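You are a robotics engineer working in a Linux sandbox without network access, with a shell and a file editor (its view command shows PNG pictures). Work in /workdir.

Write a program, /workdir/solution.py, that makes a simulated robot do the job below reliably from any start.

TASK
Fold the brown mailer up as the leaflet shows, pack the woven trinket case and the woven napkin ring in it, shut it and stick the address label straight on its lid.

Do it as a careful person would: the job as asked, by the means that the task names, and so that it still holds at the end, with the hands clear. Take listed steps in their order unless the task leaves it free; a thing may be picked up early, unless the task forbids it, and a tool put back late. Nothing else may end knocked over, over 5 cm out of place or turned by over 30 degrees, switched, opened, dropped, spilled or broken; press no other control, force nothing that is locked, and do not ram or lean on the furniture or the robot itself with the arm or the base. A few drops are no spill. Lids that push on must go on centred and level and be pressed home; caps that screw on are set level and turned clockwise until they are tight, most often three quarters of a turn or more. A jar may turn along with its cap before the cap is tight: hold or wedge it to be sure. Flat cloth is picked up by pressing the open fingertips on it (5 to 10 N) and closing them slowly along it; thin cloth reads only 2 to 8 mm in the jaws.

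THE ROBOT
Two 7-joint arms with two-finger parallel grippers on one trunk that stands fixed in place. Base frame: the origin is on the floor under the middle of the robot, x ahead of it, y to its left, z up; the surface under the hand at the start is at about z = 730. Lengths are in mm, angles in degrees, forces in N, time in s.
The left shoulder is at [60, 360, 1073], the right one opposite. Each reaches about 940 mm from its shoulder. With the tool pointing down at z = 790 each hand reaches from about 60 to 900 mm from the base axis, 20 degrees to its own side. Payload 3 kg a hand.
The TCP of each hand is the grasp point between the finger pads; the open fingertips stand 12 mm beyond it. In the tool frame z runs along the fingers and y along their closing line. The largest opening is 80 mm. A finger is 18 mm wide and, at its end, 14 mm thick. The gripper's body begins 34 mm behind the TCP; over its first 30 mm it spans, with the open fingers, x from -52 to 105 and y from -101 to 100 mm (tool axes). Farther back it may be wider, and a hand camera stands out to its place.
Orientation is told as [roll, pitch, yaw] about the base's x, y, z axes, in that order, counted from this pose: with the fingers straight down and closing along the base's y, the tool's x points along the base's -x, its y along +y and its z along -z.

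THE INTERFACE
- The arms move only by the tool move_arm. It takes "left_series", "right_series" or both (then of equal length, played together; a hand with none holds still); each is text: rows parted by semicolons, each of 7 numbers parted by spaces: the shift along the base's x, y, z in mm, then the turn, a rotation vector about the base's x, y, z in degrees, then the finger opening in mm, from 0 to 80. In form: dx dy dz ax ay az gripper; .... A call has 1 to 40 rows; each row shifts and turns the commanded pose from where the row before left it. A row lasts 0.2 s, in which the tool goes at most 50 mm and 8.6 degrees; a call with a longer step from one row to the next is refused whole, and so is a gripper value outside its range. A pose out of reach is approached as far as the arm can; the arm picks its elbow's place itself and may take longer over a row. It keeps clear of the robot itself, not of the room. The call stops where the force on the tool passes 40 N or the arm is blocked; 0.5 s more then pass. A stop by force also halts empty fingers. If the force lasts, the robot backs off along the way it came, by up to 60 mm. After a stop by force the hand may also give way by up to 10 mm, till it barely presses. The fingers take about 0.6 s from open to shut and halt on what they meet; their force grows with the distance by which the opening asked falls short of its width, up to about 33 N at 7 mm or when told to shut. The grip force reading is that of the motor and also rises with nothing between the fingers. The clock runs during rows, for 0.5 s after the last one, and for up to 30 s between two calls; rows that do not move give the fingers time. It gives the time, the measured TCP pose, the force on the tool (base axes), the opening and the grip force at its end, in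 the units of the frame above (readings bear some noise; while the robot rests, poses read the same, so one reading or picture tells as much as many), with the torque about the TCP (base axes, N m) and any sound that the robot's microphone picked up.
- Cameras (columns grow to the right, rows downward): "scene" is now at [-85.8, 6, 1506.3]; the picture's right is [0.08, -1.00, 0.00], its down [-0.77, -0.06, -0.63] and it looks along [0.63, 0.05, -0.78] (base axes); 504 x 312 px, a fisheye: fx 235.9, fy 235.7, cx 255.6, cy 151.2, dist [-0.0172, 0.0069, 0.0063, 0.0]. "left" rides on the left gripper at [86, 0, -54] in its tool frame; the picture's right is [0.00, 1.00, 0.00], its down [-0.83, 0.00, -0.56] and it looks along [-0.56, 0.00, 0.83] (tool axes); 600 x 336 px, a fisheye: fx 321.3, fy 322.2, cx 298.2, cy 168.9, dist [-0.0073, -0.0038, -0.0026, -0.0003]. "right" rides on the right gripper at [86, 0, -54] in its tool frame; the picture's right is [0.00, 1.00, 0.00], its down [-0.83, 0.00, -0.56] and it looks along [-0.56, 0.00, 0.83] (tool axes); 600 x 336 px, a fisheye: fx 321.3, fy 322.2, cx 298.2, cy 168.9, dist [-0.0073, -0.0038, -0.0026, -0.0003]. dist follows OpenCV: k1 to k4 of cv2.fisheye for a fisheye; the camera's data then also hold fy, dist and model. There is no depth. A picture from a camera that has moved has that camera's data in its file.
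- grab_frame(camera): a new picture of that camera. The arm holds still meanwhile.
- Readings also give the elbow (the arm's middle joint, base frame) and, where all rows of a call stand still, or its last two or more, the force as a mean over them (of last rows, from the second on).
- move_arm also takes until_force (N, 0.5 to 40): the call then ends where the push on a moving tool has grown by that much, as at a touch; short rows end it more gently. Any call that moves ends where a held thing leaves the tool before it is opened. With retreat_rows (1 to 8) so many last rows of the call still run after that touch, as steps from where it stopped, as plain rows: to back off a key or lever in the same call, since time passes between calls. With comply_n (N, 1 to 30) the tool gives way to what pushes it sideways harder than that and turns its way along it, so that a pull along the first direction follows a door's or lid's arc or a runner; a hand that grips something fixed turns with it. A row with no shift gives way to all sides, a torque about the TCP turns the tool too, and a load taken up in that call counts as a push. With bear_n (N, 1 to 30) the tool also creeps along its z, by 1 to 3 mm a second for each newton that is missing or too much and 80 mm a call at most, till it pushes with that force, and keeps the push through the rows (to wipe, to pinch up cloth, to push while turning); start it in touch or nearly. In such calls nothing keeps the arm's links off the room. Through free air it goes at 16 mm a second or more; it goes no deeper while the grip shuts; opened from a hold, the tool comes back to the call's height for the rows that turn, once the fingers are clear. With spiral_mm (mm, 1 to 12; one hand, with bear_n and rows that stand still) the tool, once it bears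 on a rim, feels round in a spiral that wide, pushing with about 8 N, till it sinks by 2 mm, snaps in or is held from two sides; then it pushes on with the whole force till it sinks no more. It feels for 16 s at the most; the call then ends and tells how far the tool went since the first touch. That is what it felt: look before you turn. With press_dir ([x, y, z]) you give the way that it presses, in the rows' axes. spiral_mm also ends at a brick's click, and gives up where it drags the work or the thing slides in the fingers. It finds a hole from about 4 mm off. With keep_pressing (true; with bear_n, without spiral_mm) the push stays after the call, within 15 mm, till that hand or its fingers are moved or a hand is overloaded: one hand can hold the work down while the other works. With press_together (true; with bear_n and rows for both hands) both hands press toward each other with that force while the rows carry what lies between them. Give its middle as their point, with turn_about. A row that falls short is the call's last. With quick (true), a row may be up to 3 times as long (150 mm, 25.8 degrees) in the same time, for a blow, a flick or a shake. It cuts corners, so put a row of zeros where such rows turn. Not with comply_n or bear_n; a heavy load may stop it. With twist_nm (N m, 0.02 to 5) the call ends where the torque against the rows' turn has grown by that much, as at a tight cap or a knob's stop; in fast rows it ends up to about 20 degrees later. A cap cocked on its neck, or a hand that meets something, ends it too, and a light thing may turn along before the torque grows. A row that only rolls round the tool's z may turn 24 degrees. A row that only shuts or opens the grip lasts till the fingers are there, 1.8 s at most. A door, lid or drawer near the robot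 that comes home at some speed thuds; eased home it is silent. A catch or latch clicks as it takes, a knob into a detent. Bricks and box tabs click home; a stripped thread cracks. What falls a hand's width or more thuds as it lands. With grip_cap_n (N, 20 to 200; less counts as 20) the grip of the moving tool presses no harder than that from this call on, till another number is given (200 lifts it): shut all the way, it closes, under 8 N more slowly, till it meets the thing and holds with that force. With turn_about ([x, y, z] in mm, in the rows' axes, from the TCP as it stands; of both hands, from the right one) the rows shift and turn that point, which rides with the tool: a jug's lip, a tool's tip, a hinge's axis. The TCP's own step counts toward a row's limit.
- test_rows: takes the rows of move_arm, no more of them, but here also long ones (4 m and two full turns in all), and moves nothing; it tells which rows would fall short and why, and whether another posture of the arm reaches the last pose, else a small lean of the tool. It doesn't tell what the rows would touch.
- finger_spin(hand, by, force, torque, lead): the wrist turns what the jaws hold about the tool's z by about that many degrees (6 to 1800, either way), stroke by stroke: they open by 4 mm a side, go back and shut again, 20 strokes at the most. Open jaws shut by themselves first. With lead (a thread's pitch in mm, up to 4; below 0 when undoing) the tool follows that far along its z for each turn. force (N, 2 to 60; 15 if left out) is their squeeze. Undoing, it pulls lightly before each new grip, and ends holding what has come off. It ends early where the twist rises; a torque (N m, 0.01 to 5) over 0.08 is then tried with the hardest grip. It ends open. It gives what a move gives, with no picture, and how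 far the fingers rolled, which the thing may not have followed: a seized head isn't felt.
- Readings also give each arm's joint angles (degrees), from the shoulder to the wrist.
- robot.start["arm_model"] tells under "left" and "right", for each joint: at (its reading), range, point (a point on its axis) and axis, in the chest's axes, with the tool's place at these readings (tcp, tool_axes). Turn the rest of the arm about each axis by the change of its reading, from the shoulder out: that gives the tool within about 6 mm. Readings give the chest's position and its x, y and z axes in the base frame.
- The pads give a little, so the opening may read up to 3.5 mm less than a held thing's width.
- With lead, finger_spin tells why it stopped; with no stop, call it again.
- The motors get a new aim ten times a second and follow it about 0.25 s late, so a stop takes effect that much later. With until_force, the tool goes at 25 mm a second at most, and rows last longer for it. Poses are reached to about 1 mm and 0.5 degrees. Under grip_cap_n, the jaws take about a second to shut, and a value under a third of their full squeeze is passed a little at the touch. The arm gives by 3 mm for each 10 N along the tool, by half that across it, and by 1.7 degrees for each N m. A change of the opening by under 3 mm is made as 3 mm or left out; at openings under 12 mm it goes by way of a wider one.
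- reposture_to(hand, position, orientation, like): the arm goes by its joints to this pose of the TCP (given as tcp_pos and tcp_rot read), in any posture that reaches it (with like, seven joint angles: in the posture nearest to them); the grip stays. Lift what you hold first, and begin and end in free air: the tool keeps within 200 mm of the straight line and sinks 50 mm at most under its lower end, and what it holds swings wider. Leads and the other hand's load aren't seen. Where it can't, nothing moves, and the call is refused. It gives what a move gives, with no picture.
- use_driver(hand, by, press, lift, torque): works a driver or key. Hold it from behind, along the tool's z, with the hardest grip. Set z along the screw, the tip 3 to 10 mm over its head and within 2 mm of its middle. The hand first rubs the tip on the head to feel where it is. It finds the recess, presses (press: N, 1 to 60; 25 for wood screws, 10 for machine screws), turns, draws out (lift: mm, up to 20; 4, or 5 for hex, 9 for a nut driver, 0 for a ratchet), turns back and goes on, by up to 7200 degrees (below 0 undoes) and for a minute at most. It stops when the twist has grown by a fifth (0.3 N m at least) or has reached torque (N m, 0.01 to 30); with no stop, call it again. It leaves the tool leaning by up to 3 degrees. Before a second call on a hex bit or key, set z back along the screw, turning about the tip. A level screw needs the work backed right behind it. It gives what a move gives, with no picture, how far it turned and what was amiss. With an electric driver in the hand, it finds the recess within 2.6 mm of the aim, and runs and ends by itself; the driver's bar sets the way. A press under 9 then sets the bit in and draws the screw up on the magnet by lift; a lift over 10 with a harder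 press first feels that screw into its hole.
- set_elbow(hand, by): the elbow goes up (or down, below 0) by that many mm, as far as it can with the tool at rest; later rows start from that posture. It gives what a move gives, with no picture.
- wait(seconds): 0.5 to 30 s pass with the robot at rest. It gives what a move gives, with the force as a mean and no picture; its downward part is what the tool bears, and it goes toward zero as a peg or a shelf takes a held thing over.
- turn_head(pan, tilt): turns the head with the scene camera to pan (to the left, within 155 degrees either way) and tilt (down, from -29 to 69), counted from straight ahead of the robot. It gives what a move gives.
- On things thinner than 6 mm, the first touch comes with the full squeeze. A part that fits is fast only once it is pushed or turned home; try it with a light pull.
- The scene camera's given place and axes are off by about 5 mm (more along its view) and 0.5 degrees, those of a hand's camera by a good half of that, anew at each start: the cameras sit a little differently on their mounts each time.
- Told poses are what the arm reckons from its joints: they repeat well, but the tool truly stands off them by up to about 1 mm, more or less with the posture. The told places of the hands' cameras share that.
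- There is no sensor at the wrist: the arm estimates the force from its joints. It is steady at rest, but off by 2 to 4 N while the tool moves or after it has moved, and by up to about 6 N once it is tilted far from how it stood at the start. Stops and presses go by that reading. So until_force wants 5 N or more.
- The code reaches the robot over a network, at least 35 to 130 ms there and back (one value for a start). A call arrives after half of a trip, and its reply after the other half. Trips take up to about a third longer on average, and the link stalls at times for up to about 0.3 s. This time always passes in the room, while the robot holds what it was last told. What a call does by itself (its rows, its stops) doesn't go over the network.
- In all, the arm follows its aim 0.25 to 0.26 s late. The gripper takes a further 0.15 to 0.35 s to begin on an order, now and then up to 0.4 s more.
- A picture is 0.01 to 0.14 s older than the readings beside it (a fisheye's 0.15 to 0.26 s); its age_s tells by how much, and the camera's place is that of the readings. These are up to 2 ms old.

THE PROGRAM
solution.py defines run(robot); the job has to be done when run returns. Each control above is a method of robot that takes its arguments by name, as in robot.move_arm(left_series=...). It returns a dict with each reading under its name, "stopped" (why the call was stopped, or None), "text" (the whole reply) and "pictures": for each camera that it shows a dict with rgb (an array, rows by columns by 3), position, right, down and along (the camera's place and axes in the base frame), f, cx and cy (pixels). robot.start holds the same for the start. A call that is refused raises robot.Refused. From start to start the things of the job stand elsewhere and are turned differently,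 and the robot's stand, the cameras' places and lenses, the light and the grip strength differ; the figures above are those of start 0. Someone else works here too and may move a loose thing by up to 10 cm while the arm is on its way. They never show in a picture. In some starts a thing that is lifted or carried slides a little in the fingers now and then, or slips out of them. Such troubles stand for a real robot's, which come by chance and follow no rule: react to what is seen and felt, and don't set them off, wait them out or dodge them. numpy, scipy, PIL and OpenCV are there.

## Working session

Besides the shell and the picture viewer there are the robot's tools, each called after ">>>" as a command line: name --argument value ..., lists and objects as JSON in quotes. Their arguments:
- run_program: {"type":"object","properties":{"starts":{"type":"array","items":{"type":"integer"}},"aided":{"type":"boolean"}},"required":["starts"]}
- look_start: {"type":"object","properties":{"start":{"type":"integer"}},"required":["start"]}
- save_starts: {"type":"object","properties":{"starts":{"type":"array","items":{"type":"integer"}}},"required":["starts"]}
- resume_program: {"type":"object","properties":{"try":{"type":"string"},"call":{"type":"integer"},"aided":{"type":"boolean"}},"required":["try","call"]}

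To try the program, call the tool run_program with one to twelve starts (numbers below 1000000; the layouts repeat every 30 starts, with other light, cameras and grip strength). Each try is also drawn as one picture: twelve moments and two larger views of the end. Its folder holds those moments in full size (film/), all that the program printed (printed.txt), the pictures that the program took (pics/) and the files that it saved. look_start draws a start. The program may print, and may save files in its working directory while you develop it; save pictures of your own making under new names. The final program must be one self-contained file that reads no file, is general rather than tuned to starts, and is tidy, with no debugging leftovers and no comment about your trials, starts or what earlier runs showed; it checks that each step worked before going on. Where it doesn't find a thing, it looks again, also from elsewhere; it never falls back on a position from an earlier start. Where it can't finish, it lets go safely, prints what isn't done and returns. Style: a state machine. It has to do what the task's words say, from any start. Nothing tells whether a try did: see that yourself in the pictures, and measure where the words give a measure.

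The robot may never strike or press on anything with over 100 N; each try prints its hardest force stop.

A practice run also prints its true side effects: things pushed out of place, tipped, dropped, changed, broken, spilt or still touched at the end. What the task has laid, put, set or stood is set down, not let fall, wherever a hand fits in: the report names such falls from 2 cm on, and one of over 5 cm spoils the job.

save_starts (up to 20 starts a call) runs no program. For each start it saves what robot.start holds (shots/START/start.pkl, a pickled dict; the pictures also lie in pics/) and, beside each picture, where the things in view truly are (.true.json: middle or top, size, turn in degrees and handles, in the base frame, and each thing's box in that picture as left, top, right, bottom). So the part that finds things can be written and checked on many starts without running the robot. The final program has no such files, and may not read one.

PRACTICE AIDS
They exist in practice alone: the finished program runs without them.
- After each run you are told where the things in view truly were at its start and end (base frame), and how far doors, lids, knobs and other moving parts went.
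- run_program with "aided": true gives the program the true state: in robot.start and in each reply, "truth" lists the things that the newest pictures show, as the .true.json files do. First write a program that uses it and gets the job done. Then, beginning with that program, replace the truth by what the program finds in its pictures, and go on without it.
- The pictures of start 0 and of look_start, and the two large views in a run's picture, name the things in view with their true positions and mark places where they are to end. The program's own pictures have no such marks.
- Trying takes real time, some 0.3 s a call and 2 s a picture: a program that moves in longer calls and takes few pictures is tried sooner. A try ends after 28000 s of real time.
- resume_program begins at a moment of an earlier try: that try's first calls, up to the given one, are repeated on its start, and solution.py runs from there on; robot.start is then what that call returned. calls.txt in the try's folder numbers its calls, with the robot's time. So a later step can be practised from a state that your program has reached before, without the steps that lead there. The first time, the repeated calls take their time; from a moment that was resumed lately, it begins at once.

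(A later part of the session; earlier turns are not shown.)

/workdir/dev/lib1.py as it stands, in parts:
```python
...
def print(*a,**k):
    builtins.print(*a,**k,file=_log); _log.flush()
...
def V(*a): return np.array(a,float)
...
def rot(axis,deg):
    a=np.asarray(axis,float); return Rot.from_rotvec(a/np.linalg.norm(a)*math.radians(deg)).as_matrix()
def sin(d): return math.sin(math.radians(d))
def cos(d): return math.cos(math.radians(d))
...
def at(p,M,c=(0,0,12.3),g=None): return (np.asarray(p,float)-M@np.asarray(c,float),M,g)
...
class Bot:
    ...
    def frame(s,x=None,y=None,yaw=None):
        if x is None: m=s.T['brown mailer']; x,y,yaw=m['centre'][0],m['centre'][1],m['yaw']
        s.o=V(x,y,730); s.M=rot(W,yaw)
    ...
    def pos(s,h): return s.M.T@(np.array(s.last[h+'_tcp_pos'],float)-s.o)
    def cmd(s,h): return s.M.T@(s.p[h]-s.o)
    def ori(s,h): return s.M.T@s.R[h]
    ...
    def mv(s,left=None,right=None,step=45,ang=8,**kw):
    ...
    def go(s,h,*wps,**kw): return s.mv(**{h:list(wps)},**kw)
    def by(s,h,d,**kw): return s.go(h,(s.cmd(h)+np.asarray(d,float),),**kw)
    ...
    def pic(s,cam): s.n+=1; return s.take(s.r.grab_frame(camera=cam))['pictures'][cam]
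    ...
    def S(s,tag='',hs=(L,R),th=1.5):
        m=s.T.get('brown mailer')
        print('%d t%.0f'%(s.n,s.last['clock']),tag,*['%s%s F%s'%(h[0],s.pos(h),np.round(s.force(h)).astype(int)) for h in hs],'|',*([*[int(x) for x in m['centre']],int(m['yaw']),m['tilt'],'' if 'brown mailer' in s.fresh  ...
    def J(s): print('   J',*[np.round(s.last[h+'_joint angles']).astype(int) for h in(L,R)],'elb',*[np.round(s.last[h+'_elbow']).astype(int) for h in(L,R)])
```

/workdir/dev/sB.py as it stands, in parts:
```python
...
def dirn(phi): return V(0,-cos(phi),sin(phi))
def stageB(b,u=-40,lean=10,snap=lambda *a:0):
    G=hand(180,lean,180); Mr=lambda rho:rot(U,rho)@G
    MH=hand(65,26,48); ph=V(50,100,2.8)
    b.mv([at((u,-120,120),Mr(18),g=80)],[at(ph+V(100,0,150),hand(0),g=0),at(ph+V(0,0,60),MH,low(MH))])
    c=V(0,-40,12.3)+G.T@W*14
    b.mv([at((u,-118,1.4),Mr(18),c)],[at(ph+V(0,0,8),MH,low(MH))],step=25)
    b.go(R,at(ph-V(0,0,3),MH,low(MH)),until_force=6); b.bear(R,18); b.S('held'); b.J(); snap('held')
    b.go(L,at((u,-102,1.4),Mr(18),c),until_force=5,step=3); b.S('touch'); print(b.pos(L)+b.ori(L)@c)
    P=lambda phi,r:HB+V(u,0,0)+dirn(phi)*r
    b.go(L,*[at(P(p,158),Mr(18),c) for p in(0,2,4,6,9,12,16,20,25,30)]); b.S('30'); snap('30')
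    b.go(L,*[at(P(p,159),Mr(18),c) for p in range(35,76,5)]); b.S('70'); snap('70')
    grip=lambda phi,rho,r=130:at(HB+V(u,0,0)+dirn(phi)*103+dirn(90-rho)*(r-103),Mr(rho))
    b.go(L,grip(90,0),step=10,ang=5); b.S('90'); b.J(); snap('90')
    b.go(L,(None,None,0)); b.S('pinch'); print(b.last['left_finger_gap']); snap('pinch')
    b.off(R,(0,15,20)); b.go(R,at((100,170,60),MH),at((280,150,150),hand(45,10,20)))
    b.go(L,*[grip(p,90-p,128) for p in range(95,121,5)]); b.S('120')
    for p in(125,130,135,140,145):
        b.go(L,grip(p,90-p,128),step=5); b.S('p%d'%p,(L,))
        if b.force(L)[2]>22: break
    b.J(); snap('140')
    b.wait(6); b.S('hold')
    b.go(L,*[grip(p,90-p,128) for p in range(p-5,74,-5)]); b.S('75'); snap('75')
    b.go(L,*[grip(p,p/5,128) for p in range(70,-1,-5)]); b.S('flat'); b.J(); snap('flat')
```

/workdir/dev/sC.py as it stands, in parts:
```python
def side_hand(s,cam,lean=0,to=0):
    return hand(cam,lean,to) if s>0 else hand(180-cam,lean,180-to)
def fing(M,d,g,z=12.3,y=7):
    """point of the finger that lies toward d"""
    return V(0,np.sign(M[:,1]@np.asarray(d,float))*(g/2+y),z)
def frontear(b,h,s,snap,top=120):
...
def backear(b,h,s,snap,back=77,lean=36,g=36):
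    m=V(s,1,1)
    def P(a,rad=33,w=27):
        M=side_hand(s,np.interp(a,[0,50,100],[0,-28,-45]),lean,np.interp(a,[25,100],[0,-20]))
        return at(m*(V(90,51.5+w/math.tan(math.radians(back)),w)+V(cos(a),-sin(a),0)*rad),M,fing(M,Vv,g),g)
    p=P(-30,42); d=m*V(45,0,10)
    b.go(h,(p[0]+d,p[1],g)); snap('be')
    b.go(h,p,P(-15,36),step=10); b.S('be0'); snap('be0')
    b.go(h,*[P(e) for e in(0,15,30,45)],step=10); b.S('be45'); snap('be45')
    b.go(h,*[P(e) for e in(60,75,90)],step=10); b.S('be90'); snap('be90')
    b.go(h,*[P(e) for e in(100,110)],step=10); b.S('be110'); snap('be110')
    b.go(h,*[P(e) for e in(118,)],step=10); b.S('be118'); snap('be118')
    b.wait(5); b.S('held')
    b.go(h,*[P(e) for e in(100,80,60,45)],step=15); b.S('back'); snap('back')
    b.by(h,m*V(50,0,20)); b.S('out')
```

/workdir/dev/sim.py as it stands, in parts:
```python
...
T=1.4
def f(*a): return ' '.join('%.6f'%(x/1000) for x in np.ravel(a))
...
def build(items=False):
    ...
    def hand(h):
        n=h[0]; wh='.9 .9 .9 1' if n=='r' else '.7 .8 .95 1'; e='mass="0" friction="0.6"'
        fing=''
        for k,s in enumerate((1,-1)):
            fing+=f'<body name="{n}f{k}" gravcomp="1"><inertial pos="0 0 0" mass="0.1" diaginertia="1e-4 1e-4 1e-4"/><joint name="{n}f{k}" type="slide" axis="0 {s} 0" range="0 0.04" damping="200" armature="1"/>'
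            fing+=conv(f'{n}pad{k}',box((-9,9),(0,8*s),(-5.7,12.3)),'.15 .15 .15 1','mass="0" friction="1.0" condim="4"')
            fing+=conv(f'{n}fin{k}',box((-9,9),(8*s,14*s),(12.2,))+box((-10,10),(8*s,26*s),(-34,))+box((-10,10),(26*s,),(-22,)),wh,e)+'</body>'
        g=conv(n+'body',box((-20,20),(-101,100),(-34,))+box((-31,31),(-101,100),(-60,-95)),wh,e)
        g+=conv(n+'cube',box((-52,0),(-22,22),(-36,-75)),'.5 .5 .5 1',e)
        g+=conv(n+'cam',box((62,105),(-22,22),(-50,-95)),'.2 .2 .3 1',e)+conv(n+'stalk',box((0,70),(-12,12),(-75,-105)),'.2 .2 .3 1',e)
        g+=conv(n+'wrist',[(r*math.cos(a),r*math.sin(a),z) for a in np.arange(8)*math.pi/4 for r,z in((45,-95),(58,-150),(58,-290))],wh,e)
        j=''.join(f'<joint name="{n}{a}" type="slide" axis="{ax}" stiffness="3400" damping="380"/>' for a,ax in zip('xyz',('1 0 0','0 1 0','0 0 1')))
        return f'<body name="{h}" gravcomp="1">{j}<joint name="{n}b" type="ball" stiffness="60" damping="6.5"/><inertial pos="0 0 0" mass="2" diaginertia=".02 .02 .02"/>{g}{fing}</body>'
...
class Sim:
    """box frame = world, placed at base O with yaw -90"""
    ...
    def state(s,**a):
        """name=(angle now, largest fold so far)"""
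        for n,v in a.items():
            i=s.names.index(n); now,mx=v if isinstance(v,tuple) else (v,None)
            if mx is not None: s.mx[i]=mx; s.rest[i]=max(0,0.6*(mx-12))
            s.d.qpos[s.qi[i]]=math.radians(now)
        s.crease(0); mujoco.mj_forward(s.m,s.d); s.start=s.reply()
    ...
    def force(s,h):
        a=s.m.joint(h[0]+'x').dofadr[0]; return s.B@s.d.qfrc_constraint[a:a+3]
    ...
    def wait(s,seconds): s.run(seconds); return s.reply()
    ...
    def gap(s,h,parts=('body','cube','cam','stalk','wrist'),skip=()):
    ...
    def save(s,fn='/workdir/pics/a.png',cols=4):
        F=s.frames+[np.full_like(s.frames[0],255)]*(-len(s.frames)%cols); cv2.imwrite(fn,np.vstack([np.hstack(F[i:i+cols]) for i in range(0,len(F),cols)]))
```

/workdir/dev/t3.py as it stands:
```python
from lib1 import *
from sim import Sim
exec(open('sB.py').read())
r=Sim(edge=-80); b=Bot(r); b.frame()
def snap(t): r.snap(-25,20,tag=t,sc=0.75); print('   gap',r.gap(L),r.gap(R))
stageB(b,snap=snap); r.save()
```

View /workdir/pics/a.png

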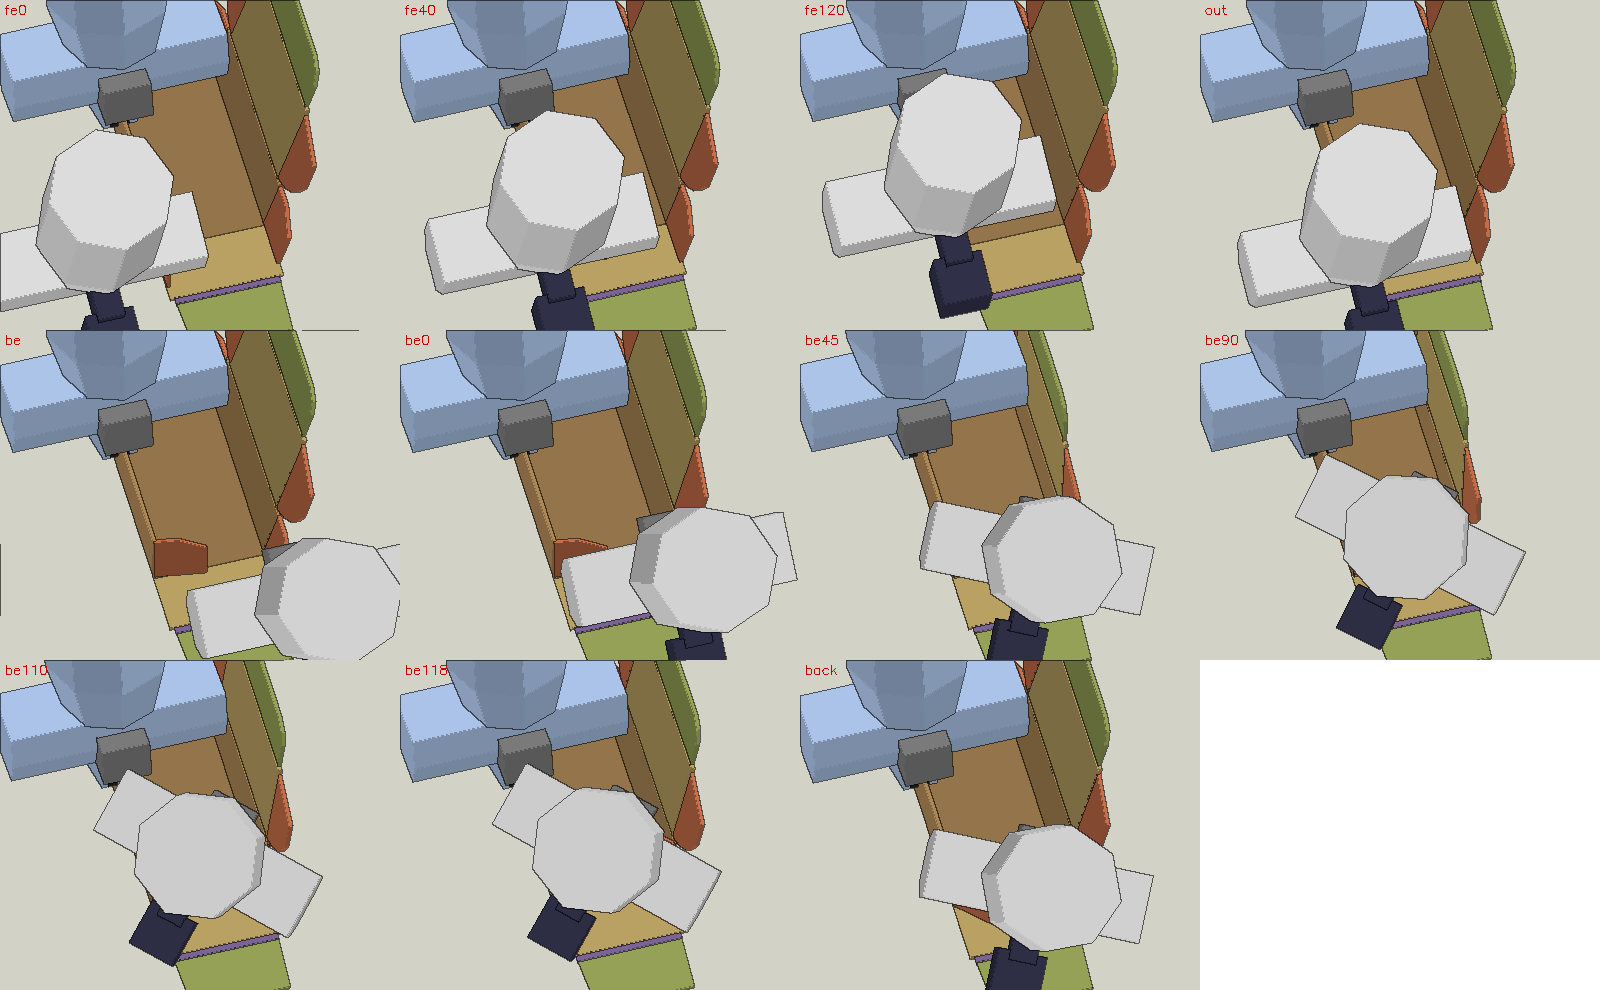

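```bash
cd /workdir/dev; python3 - <<'EOF'
s=open('sC.py').read()
s=s.replace("for e in(118,)],step=10)","for e in(118,126)],step=10)")
s+='''
def sidewall(b,h,s,snap,v0=-12):
    o=L if h==R else R; m=V(s,1,1); M=side_hand(s,0,25,0); c=V(-9,0,12.3)
    home=b.cmd(o)
    b.mv(**{o:[(home+V(0,0,38),)],h:[at(m*V(240,v0,80),M,c,40),at(m*V(225,v0,12),M,c)]}); snap('lift')
    b.go(h,at(m*V(199,v0,12),M,c),step=8); b.S('under')
    b.go(o,(home,),step=5); b.S('down'); snap('down')
    b.go(h,*[at(m*V(93.3+r*cos(a),v0,1.4+r*sin(a)),M,c) for a,r in((10,104),(20,100),(35,97),(50,95),(65,95),(78,95),(86,95))],step=10); b.S('up'); snap('up')
    b.wait(2)
    M=side_hand(s,-90); f=lambda g:fing(M,-s*U,g,y=0)
    b.go(h,at(m*V(170,v0,95),b.ori(h),c),at(m*V(235,v0,110),M,f(50),50),at(m*V(200,v0,62),M,f(50))); b.S('turned'); snap('turned')
    P=lambda u,w,g=50:at(m*V(u,v0,w),M,f(g),g)
    b.go(h,P(170,72),P(140,88),P(115,95),step=10); b.S('vert'); snap('vert')
    b.go(h,P(95,98),P(75,92),step=8); b.S('r1'); snap('r1')
    b.go(h,P(60,80),P(52,64),step=8); b.S('r2'); snap('r2')
    b.go(h,P(49,50),P(50,35),step=5); b.S('r3'); snap('r3')
    b.go(h,P(56,26,42),P(66,22,31),step=5); b.S('r4'); snap('r4')
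    b.go(h,P(76,20,20),step=5); b.S('r5'); snap('r5')
    b.go(h,P(85.2,20,9),step=3); b.S('r6'); snap('r6')
'''
open('sC.py','w').write(s)
EOF
cat > t4.py <<'EOF'
from lib1 import *
from sim import Sim
exec(open('sC.py').read())
r=Sim(); r.state(front=(90,90),back=(73,140))
def put(h,w): r.put(h,r.O+r.B@w[0],r.B@w[1],w[2])
put(L,at((-52,-51.5,28),hand(180,10,180),g=2.9)); r.state()
b=Bot(r); b.frame(); b.go(L,(None,None,0)); b.by(L,(0,0,-5))
def snap(t): r.snap(-80,12,tag=t,sc=1.3,c=(90,0,70)); print('   gap',r.gap(R))
backear(b,R,1,lambda t:0)
frontear(b,R,1,lambda t:0)
sidewall(b,R,1,snap); r.save()
EOF
python3 t4.py
```

```text
4 t7 be0 l[-54.1 -51.6  38.1] F[ 0  0 10] r[132.1  42.3  37. ] F[0 1 0] | 520 0 731 -90 0  RbackEar=3.9 back=78 front=90
   !! ['HIT rcube-Rwing'] []
5 t9 be45 l[-54.4 -51.8  37.6] F[-1 -1  9] r[112.6  11.6  41.8] F[ 3  2 -1] | 519 0 731 -90 0  RbackEar=55 back=88 front=90
6 t10 be90 l[-54.5 -51.7  37.3] F[-1 -1  7] r[83.2  3.4 43.1] F[3 0 0] | 519 0 731 -90 0  RbackEar=109 back=88 front=90
7 t11 be110 l[-54.5 -51.6  37.1] F[-1  0  7] r[70.6  5.7 43.3] F[ 3 -1  1] | 520 0 731 -89 0  RbackEar=126 back=81 front=90
   !! ['HIT rcam-RfrontEar'] []
8 t12 be118 l[-55.1 -51.4  37. ] F[-3  0  6] r[63.7  9.7 44. ] F[ 7 -1  3] | 520 1 731 -89 0  RbackEar=133 RfrontEar=2.1 back=74 front=90
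9 t17 held l[-54.9 -51.3  36.3] F[-3  1  4] r[62.9  9.8 44.2] F[ 4 -1  4] | 520 1 731 -89 0  RbackEar=132 RfrontEar=2.7 back=72 front=90
   !! ['HIT rcam-RfrontEar'] []
10 t18 back l[-54.6 -51.4  36.2] F[-2  0  4] r[111.5  10.9  41.9] F[0 0 0] | 520 1 731 -89 0  RbackEar=77 back=72 front=90
11 t19 out l[-54.6 -51.4  36.1] F[-1  0  3] r[161.4  11.   61.9] F[0 0 0] | 520 1 731 -89 0  RbackEar=76 back=72 front=90
13 t24 fe40 l[-54.3 -50.7  35.8] F[-1  3  2] r[119.3 -78.9  37.6] F[ 2 -3  0] | 521 1 731 -89 0  RbackEar=75 RfrontEar=54 back=74 front=90
14 t26 fe120 l[-55.3 -51.7  35.8] F[-4 -1  2] r[ 79.1 -70.4  37.6] F[3 1 0] | 520 2 731 -89 0  RbackEar=75 RfrontEar=138 back=74 front=89
16 t32 out l[-54.3 -51.7  35.8] F[ 0 -1  2] r[139.1 -72.   41.5] F[0 0 0] | 520 1 731 -89 0  RbackEar=73 RfrontEar=80 back=75 front=89
   gap (20.4, 'cam-table')
18 t35 under l[-58.3 -52.5  74. ] F[-14  -3   3] r[216.8 -11.1  18.9] F[15  3 -1] | 516 7 751 -89 20  RbackEar=73 RfrontEar=79 Router=2.1 back=76 front=70
19 t37 down l[-55.3 -51.7  35.7] F[-4 -1  2] r[213.2 -11.9  19.3] F[3 0 0] | 520 3 731 -89 0  RbackEar=73 RfrontEar=78 Rinner=4.8 Router=6.8 Rtop=5.3 back=77 front=89
   gap (20.2, 'cam-table')
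20 t41 up l[-54.9 -51.6  35.5] F[-3  0  1] r[114.  -12.1 103.9] F[2 0 1] | 520 3 731 -89 0  RbackEar=84 RfrontEar=88 Rinner=12 Router=74 Rtop=15 back=74 front=89
   gap (4.6, 'body-Rwing')
22 t47 turned l[-54.8 -51.4  35.4] F[-3  1  1] r[226.4 -12.2  75.4] F[ 5 -1  3] | 520 3 731 -89 1  RbackEar=76 RfrontEar=85 Rinner=2.5 Router=34 Rtop=4.1 back=75 front=89
   gap (99, '')
23 t50 vert l[-54.7 -51.5  35.8] F[-2  0  2] r[140.5 -12.  107.3] F[1 0 0] | 520 3 732 -89 1  RbackEar=85 RfrontEar=89 Rinner=10 Router=78 Rtop=13 back=74 front=89
   gap (22.3, 'body-Rinner')
24 t51 r1 l[-55.  -51.6  35.5] F[-3  0  1] r[101.3 -12.1 104.8] F[4 0 2] | 520 4 732 -89 1  RbackEar=93 RfrontEar=90 Rinner=18 Router=91 Rtop=24 back=74 front=89
   gap (20.3, 'body-lcube')
   !! ['HIT lcube-rbody'] []
25 t53 r2 l[-55.3 -51.5  34.1] F[-4  0 -4] r[ 79.5 -11.9  80.7] F[ 8  0 15] | 520 4 731 -89 0  RbackEar=101 RfrontEar=90 Rinner=27 Router=90 Rtop=55 back=75 front=90
   gap (-0.0, 'body-lcube')
   !! ['HIT lcube-rbody', 'stopped: force passed its limit right'] []
26 t54 r3 l[-55.5 -51.4  33.6] F[0 0 0] r[ 78.7 -11.6  77.2] F[1 0 4] | 520 4 731 -89 0  RbackEar=102 RfrontEar=90 Rinner=27 Router=90 Rtop=58 back=75 front=90
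   gap (1.1, 'body-lcube')
   !! ['HIT lcube-rbody', 'stopped: force passed its limit right'] []
27 t55 r4 l[-55.5 -51.3  32.9] F[0 0 0] r[ 78.6 -11.4  73.4] F[0 0 5] | 520 4 731 -89 0  RbackEar=92 RfrontEar=89 Rinner=34 Router=86 Rtop=60 back=75 front=90
   gap (1.5, 'body-lcube')
   !! ['HIT lcube-rbody', 'stopped: force passed its limit right'] []
28 t56 r5 l[-55.5 -51.4  32.8] F[0 0 0] r[ 80.2 -11.5  75.4] F[1 0 7] | 520 4 731 -89 0  RbackEar=96 RfrontEar=89 Rinner=30 Router=88 Rtop=60 back=75 front=90
   gap (2.1, 'body-lcube')
   !! ['stopped: force passed its limit right'] []
29 t58 r6 l[-55.5 -51.5  32.8] F[0 0 0] r[ 82.6 -11.6  76.5] F[1 0 5] | 520 4 731 -89 0  RbackEar=92 RfrontEar=89 Rinner=28 Router=86 Rtop=61 back=76 front=89
   gap (1.5, 'body-lcube')
```

View /workdir/pics/a.png

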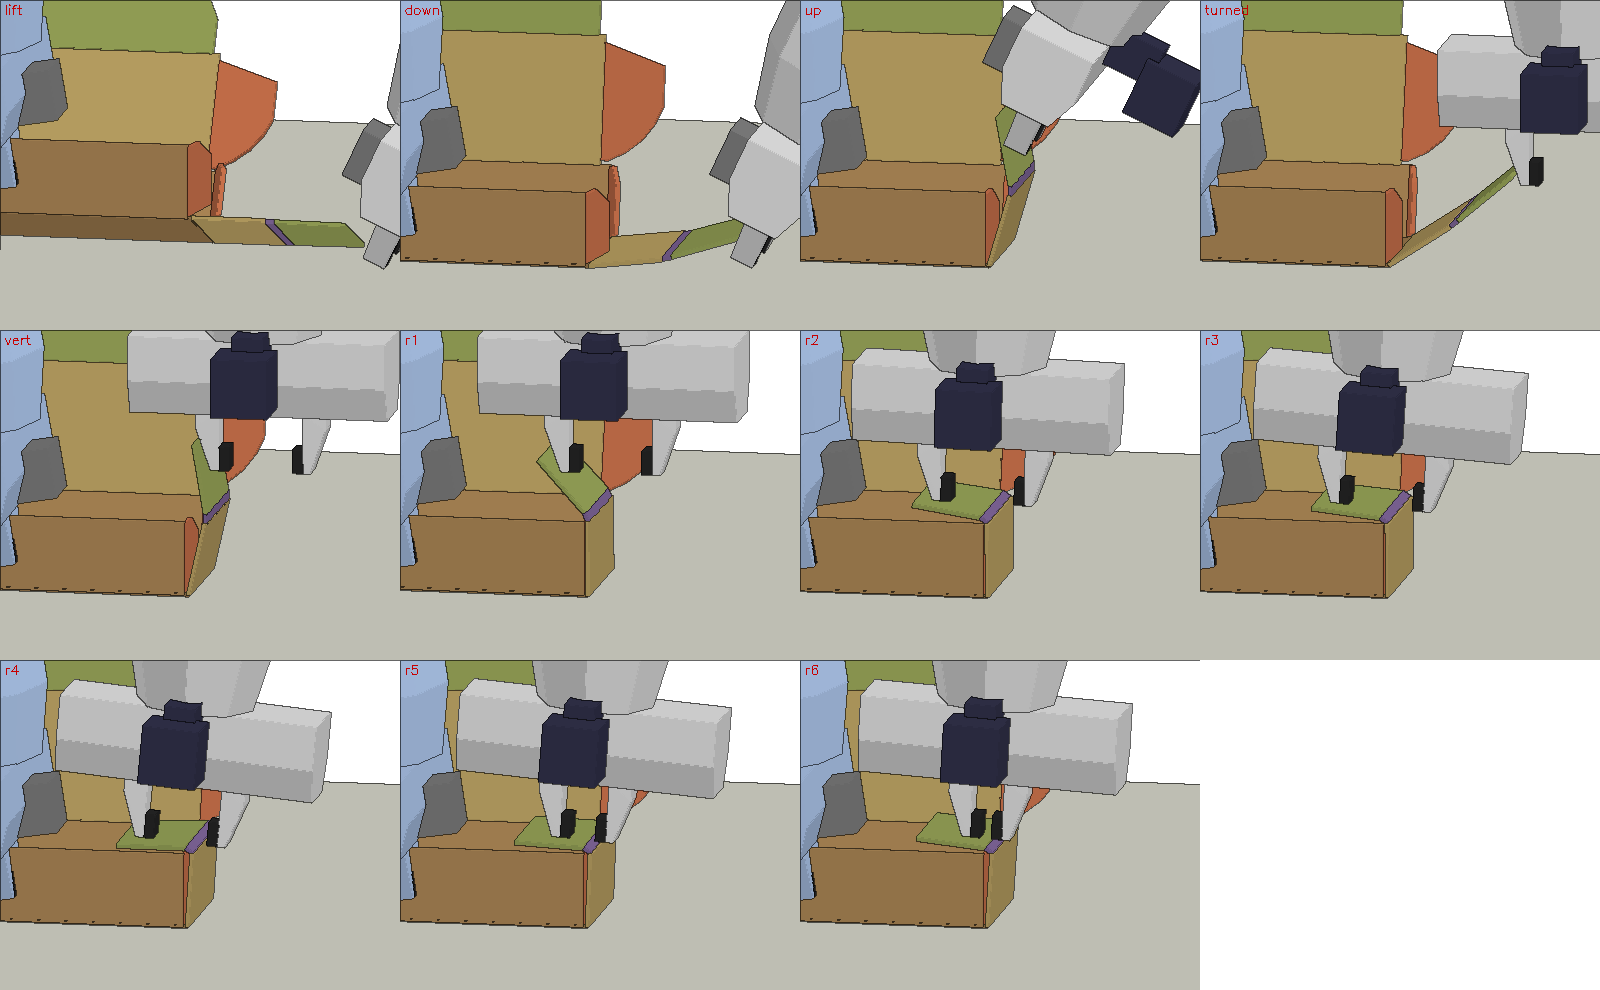

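```bash
cd /workdir/dev; python3 - <<'EOF'
s=open('sC.py').read()
s=s.replace("""    home=b.cmd(o)
    b.mv(**{o:[(home+V(0,0,38),)],""","""    home=(b.cmd(o),b.ori(o)); piv=m*V(-93.3,0,0); T=rot(Vv,-7.5*s); p=b.pos(o)
    b.mv(**{o:[(piv+T@(p-piv),T@home[1])],""").replace("b.go(o,(home,),step=5)","b.go(o,home,step=5,ang=1.5)")
s=s.replace("v0=-12","v0=-10").replace("P(60,80),P(52,64)","P(60,80,60),P(52,64,60)").replace("P(49,50),P(50,35)","P(49,50,60),P(50,35,55)").replace("P(56,26,42)","P(56,26,44)")
open('sC.py','w').write(s)
s=open('sB.py').read()
s=s.replace("u=-40,lean=10","u=-62,lean=18").replace("ph=V(50,100,2.8)","ph=V(38,100,2.8)")
open('sB.py','w').write(s)
EOF
sed -i 's/at((-52,-51.5,28),hand(180,10,180)/at((-62,-51.5,28),hand(180,18,180)/' t4.py; python3 t3.py | grep -E "gap|HIT|flat"; python3 t4.py | tail -22
```

```text
   gap (5.2, 'body-table') (10.6, 'cam-Rwing')
   gap (21.1, 'body-LfrontEar') (11.0, 'cam-Rwing')
   gap (22.0, 'body-LfrontEar') (6.6, 'body-Router')
   gap (12.8, 'body-LfrontEar') (6.5, 'body-Router')
   !! ['HIT Router-rbody'] []
   gap (8.5, 'body-front') (2.0, 'body-Router')
   !! ['HIT Router-rbody'] []
   gap (6.4, 'body-front') (99, '')
   gap (3.4, 'body-front') (99, '')
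17 t37 flat l[-65.8 -51.9  39. ] F[ 0 -1  3] r[282.  150.8 162.2] F[0 0 0] | 519 1 733 -90 3  back=65 front=87
   gap (3.0, 'body-front') (99, '')
18 t35 under l[-70.5 -51.7  39.2] F[1 0 2] r[212.4 -10.   19.3] F[0 0 0] | 519 5 734 -90 3  RbackEar=73 RfrontEar=79 back=75 front=87
   !! ['HIT LfrontEar-lbody'] []
19 t37 down l[-66.1 -51.6  35.3] F[-1  0  2] r[212.4 -10.   19.3] F[0 0 0] | 520 1 731 -89 1  RbackEar=73 RfrontEar=78 back=75 front=89
   gap (20.3, 'cam-table')
20 t41 up l[-65.9 -51.5  35.3] F[0 0 2] r[113.3 -10.  103.5] F[0 0 0] | 520 1 731 -89 1  RbackEar=72 RfrontEar=77 back=75 front=89
   gap (2.9, 'body-Rwing')
22 t46 turned l[-65.9 -51.5  35.3] F[0 0 2] r[225.1 -10.   74.4] F[0 0 0] | 520 1 732 -89 1  RbackEar=72 RfrontEar=76 back=75 front=89
   gap (99, '')
23 t49 vert l[-65.9 -51.5  35.3] F[0 0 2] r[140.  -10.  107.3] F[0 0 0] | 520 1 732 -89 1  RbackEar=72 RfrontEar=76 back=75 front=89
   gap (99, '')
24 t51 r1 l[-65.8 -51.5  35.3] F[0 0 2] r[100.  -10.  104.3] F[0 0 0] | 520 1 732 -89 1  RbackEar=72 RfrontEar=76 back=75 front=89
   gap (99, '')
25 t52 r2 l[-65.8 -51.5  35.3] F[0 0 2] r[ 82.  -10.   76.3] F[0 0 0] | 520 1 732 -89 1  RbackEar=71 RfrontEar=76 back=75 front=89
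   gap (13.5, 'body-lcube')
26 t54 r3 l[-65.8 -51.5  35.3] F[0 0 2] r[ 77.5 -10.   47.3] F[0 0 0] | 520 1 732 -89 1  RbackEar=71 RfrontEar=75 back=75 front=89
   gap (5.0, 'body-lcube')
27 t55 r4 l[-65.8 -51.5  35.3] F[0 0 2] r[ 81.5 -10.   34.3] F[0 0 0] | 520 1 732 -89 1  RbackEar=71 RfrontEar=81 back=75 front=88
   gap (9.0, 'body-lcube')
28 t56 r5 l[-65.9 -51.5  35.3] F[0 0 2] r[ 86.  -10.   32.3] F[0 0 0] | 520 1 732 -89 1  RbackEar=71 RfrontEar=83 back=75 front=88
   gap (7.3, 'body-RfrontEar')
29 t57 r6 l[-65.9 -51.5  35.3] F[0 0 2] r[ 89.7 -10.   32.3] F[0 0 0] | 520 1 732 -89 1  RbackEar=71 RfrontEar=85 back=75 front=88
   gap (7.2, 'body-RfrontEar')
```

View /workdir/pics/a.png

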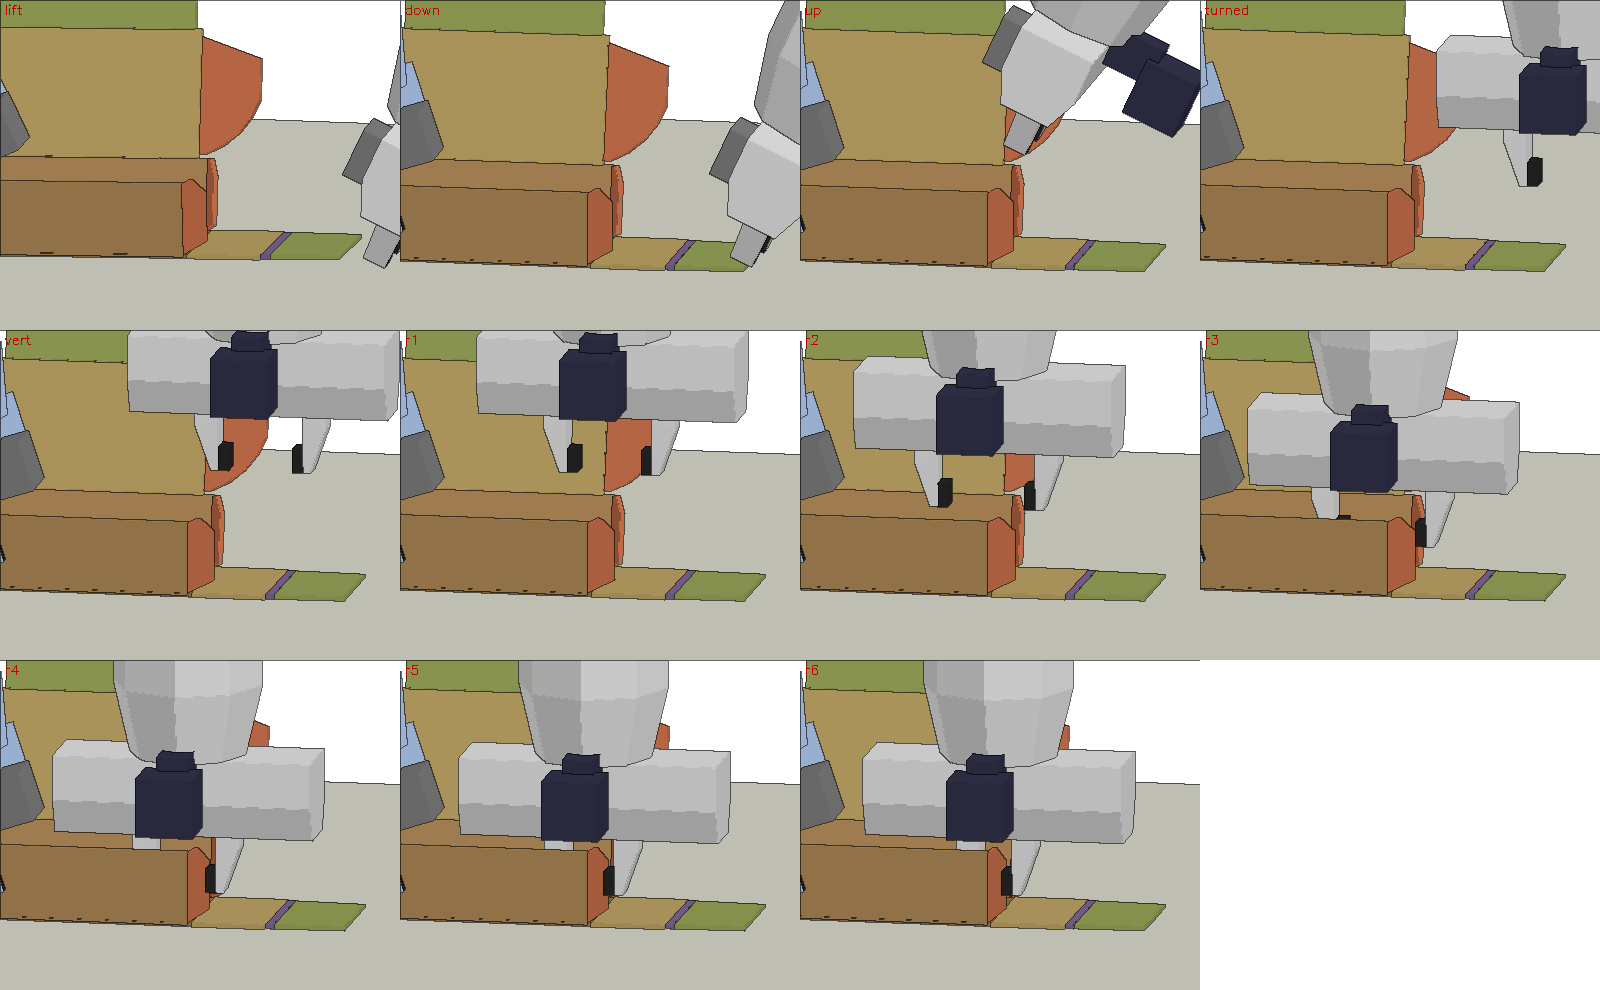

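```bash
cd /workdir/dev; python3 - <<'EOF'
s=open('sC.py').read()
s=s.replace("""b.mv(**{o:[(piv+T@(p-piv),T@home[1])],h:[at(m*V(240,v0,80),M,c,40),at(m*V(225,v0,12),M,c)]}); snap('lift')
    b.go(h,at(m*V(199,v0,12),M,c),step=8); b.S('under')""","""v1=-25
    b.mv(**{o:[(p+V(0,0,45),)],h:[at(m*V(240,v1,80),M,c,0),at(m*V(225,v1,12),M,c)]}); snap('lift')
    b.go(h,at(m*V(203,v1,12),M,c),step=8); b.S('under')""").replace("93.3+r*cos(a),v0,","93.3+r*cos(a),v1,")
s=s.replace("M=side_hand(s,0,25,0); c=V(-9,0,12.3)","M=side_hand(s,0,25,0); c=V(-9,0,12.3)")
open('sC.py','w').write(s)
s=open('sB.py').read()
s=s.replace("MH=hand(65,26,48); ph=V(38,100,2.8)","MH=hand(72,26,50); ph=V(40,101,2.8)")
s=s.replace("""    for p in(125,130,135,140,145):
        b.go(L,grip(p,90-p,128),step=5); b.S('p%d'%p,(L,))
        if b.force(L)[2]>22: break
    b.J(); snap('140')""","""    p=143; b.go(L,*[grip(p,90-p,129) for p in(125,130,135,139,143)]); b.S('140'); snap('140')""").replace("90-p,128) for p in range(95,121,5)]","90-p,129) for p in range(95,121,5)]").replace("range(p-5,74,-5)","range(140,74,-5)")
open('sB.py','w').write(s)
EOF
sed -i 's/friction="1.0" condim="4"/friction="1.0" priority="2" condim="4"/' sim.py
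python3 t3.py | grep -E "gap|HIT|flat"; python3 t4.py | tail -22
cat > e24.py <<'EOF'
def run(robot):
    b=Bot(robot); b.frame()
    stageB(b); b.frame(); no=lambda t:0
    backear(b,R,1,no); b.J()
    frontear(b,R,1,no); b.pic('right'); b.pic('scene')
    sidewall(b,R,1,lambda t:b.J() if t in('lift','r3') else 0)
    b.pic('right'); b.pic('scene')
EOF
cat lib1.py sB.py sC.py e24.py > ../solution.py
```

```text
   gap (5.2, 'body-table') (13.6, 'cam-Rwing')
   gap (21.0, 'body-LfrontEar') (13.5, 'cam-Rwing')
   gap (22.2, 'body-LfrontEar') (13.1, 'cam-Rwing')
   gap (13.2, 'body-LfrontEar') (13.0, 'cam-Rwing')
   gap (8.8, 'body-LfrontEar') (7.7, 'body-Router')
   gap (7.1, 'body-front') (99, '')
   gap (0.6, 'body-front') (99, '')
16 t37 flat l[-65.8 -51.9  39. ] F[ 0 -1  3] r[282.  150.8 162.2] F[0 0 0] | 519 1 735 -90 4  back=68 front=85
   gap (0.0, 'body-front') (99, '')
   gap (20.4, 'cam-table')
18 t35 under l[-66.5 -51.8  80.7] F[-3  0  1] r[217.4 -25.   19.3] F[3 0 0] | 514 2 754 -89 26  RbackEar=73 RfrontEar=79 back=76 front=64
19 t37 down l[-65.9 -51.8  35.5] F[-1 -1  3] r[216.5 -25.1  19.2] F[1 0 0] | 520 1 732 -89 0  RbackEar=73 RfrontEar=78 Rinner=3.1 Router=7.0 Rtop=3.5 back=75 front=89
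   gap (20.1, 'cam-table')
20 t41 up l[-66.5 -51.5  34.8] F[-2  0  0] r[114.  -25.1 104.4] F[2 0 3] | 520 2 731 -89 0  RbackEar=84 RfrontEar=88 Rinner=15 Router=72 Rtop=18 back=74 front=89
   gap (10.6, 'body-Rwing')
22 t47 turned l[-67.  -51.4  34.8] F[-4  0  0] r[227.  -10.2  75.8] F[ 7 -1  5] | 520 3 731 -89 0  RbackEar=76 RfrontEar=85 Rinner=3.5 Router=32 Rtop=5.2 back=75 front=89
   gap (99, '')
23 t50 vert l[-66.4 -51.5  35.4] F[-2  0  2] r[140.5 -10.  107.3] F[1 0 0] | 520 3 732 -89 1  RbackEar=85 RfrontEar=89 Rinner=12 Router=76 Rtop=13 back=74 front=89
   gap (22.7, 'body-Rinner')
24 t51 r1 l[-66.7 -51.6  35.1] F[-3  0  1] r[101.2 -10.  104.7] F[4 0 1] | 520 3 732 -89 1  RbackEar=93 RfrontEar=90 Rinner=20 Router=91 Rtop=24 back=74 front=89
   gap (99, '')
25 t53 r2 l[-66.5 -51.6  34.6] F[-2  0  0] r[ 82.6 -10.   77.5] F[2 0 4] | 520 3 731 -89 0  RbackEar=102 RfrontEar=90 Rinner=30 Router=90 Rtop=57 back=75 front=89
   gap (15.7, 'body-lcube')
26 t55 r3 l[-66.4 -51.6  34.1] F[-2  0 -2] r[ 77.8 -10.   49.9] F[1 0 9] | 520 3 731 -89 0  RbackEar=96 RfrontEar=90 Rinner=85 Router=90 Rtop=43 back=75 front=90
   gap (6.0, 'body-lcube')
27 t56 r4 l[-64.8 -51.4  34.1] F[ 4  0 -2] r[ 79.4 -10.1  38.1] F[-7  0 13] | 520 1 731 -90 0  RbackEar=89 RfrontEar=89 Rinner=111 Router=89 Rtop=38 back=76 front=90
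   gap (6.1, 'body-lcube')
28 t57 r5 l[-64.5 -51.5  34.3] F[ 5  0 -1] r[ 83.2 -10.1  35.8] F[-9  0 12] | 520 1 731 -90 0  RbackEar=89 RfrontEar=89 Rinner=120 Router=89 Rtop=40 back=76 front=90
   gap (5.2, 'body-Rtop')
29 t58 r6 l[-64.6 -51.5  34.6] F[4 0 0] r[ 87.5 -10.1  34.9] F[-7  0  9] | 520 1 731 -90 0  RbackEar=91 RfrontEar=90 Rinner=128 Router=90 Rtop=46 back=77 front=90
   gap (4.8, 'body-Rtop')
```

>>> run_program --starts '[0]' --aided true

```text
start 0: the program ran to its end; ended at 92 s after 47 calls; force stops 3, the hardest at 45 N; side effects: order box front is still touched; order box right side is still touched; order box right inner is still touched; order box right front ear is still touched; picture: runs/028_start0/film.png
truly, at the start (base frame, mm): brown mailer middle [410.0, -30.0, 731.0], turned -84.0 degrees; woven trinket case middle [421.0, 275.0, 741.0], turned -167.0 degrees; brown mailer inside top [414.0, -30.0, 733.0], turned -84.0 degrees; woven napkin ring middle [534.0, 216.0, 740.0], turned 26.0 degrees; address label middle [689.0, -242.0, 805.0], turned -92.0 degrees; label feeder middle [732.0, -243.0, 767.0], turned -92.0 degrees; brown mailer right lid wing middle [578.0, -116.0, 731.0], turned to 0.0 degrees (shut 90.0, open 0.0); brown mailer right back ear middle [499.0, -134.0, 731.0], turned to 0.0 degrees (shut 90.0, open 0.0); brown mailer right inner wall middle [429.0, -214.0, 731.0], turned to -0.0 degrees (shut 90.0, open 0.0); brown mailer right wall top middle [425.0, -183.0, 731.0], turned to -0.0 degrees (shut 90.0, open 0.0); brown mailer right outer wall middle [422.0, -152.0, 731.0], turned to -0.0 degrees (shut 90.0, open 0.0); brown mailer lid middle [567.0, -14.0, 731.0], turned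 to -0.0 degrees (shut 90.0, open 0.0); brown mailer tuck flap middle [642.0, -6.0, 731.0], turned to -0.0 degrees (shut 90.0, open 0.0); brown mailer back wall middle [489.0, -22.0, 731.0], turned to -0.0 degrees (shut 90.0, open 0.0); brown mailer right front ear middle [343.0, -150.0, 731.0], turned to -0.0 degrees (shut 90.0, open 0.0); brown mailer left lid wing middle [557.0, 88.0, 731.0], turned to 0.0 degrees (shut 90.0, open 0.0)
truly, at the end (base frame, mm): brown mailer middle [483.0, 39.0, 799.0], turned -83.0 degrees; woven trinket case middle [421.0, 275.0, 741.0], turned -167.0 degrees; brown mailer inside top [487.0, 39.0, 799.0], turned -83.0 degrees; woven napkin ring middle [534.0, 216.0, 740.0], turned 26.0 degrees; address label middle [689.0, -242.0, 805.0], turned -92.0 degrees; brown mailer right wall top middle [499.0, -101.0, 739.0], turned to 38.0 degrees (shut 90.0, open 0.0); brown mailer right inner wall middle [505.0, -131.0, 746.0], turned to 4.8 degrees (shut 90.0, open 0.0); brown mailer right outer wall middle [496.0, -73.0, 751.0], turned to -5.6 degrees (shut 90.0, open 0.0); brown mailer left front ear middle [414.0, 123.0, 871.0], turned to -0.0 degrees (shut 90.0, open 0.0); brown mailer front wall middle [426.0, 19.0, 830.0], turned to 65.0 degrees (shut 90.0, open 0.0); brown mailer right front ear middle [436.0, -43.0, 805.0], turned to 172.0 degrees (shut 90.0, open 0.0); brown mailer left outer wall middle [470.0, 151.0, 844.0], turned to -0.4 degrees (shut 90.0, open 0.0); brown mailer right back ear middle [571.0, -57.0, 760.0], turned to 1.3 degrees (shut 90.0, open 0.0); brown mailer left wall top middle [466.0, 181.0, 855.0], turned to -0.0 degrees (shut 90.0, open 0.0); brown mailer left inner wall middle [463.0, 209.0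, 866.0], turned to -0.0 degrees (shut 90.0, open 0.0); brown mailer left back ear middle [546.0, 150.0, 843.0], turned to 0.7 degrees (shut 90.0, open 0.0)
truly, parts that move: brown mailer right lid wing turns from 90 (shut) to 0 (open) degrees: 0 at the start, 0 to 1.1 on the way, 1 at the end; brown mailer right back ear turns from 90 (shut) to 0 (open) degrees: 0 at the start, -0.1 to 2.6 on the way, 1.3 at the end; brown mailer right inner wall turns from 90 (shut) to 0 (open) degrees: -0 at the start, -10.5 to 21.4 on the way, 4.8 at the end; brown mailer right wall top turns from 90 (shut) to 0 (open) degrees: -0 at the start, -19 to 101.1 on the way, 38 at the end; brown mailer right outer wall turns from 90 (shut) to 0 (open) degrees: -0 at the start, -140 to 8.7 on the way, -5.6 at the end; brown mailer lid turns from 90 (shut) to 0 (open) degrees: -0 at the start, -0 to 3.7 on the way, 3.7 at the end; brown mailer tuck flap turns from 90 (shut) to 0 (open) degrees: -0 at the start, -0 to -0 on the way, -0 at the end; brown mailer back wall turns from 90 (shut) to 0 (open) degrees: -0 at the start, -0 to 81.6 on the way, 29.7 at the end
```

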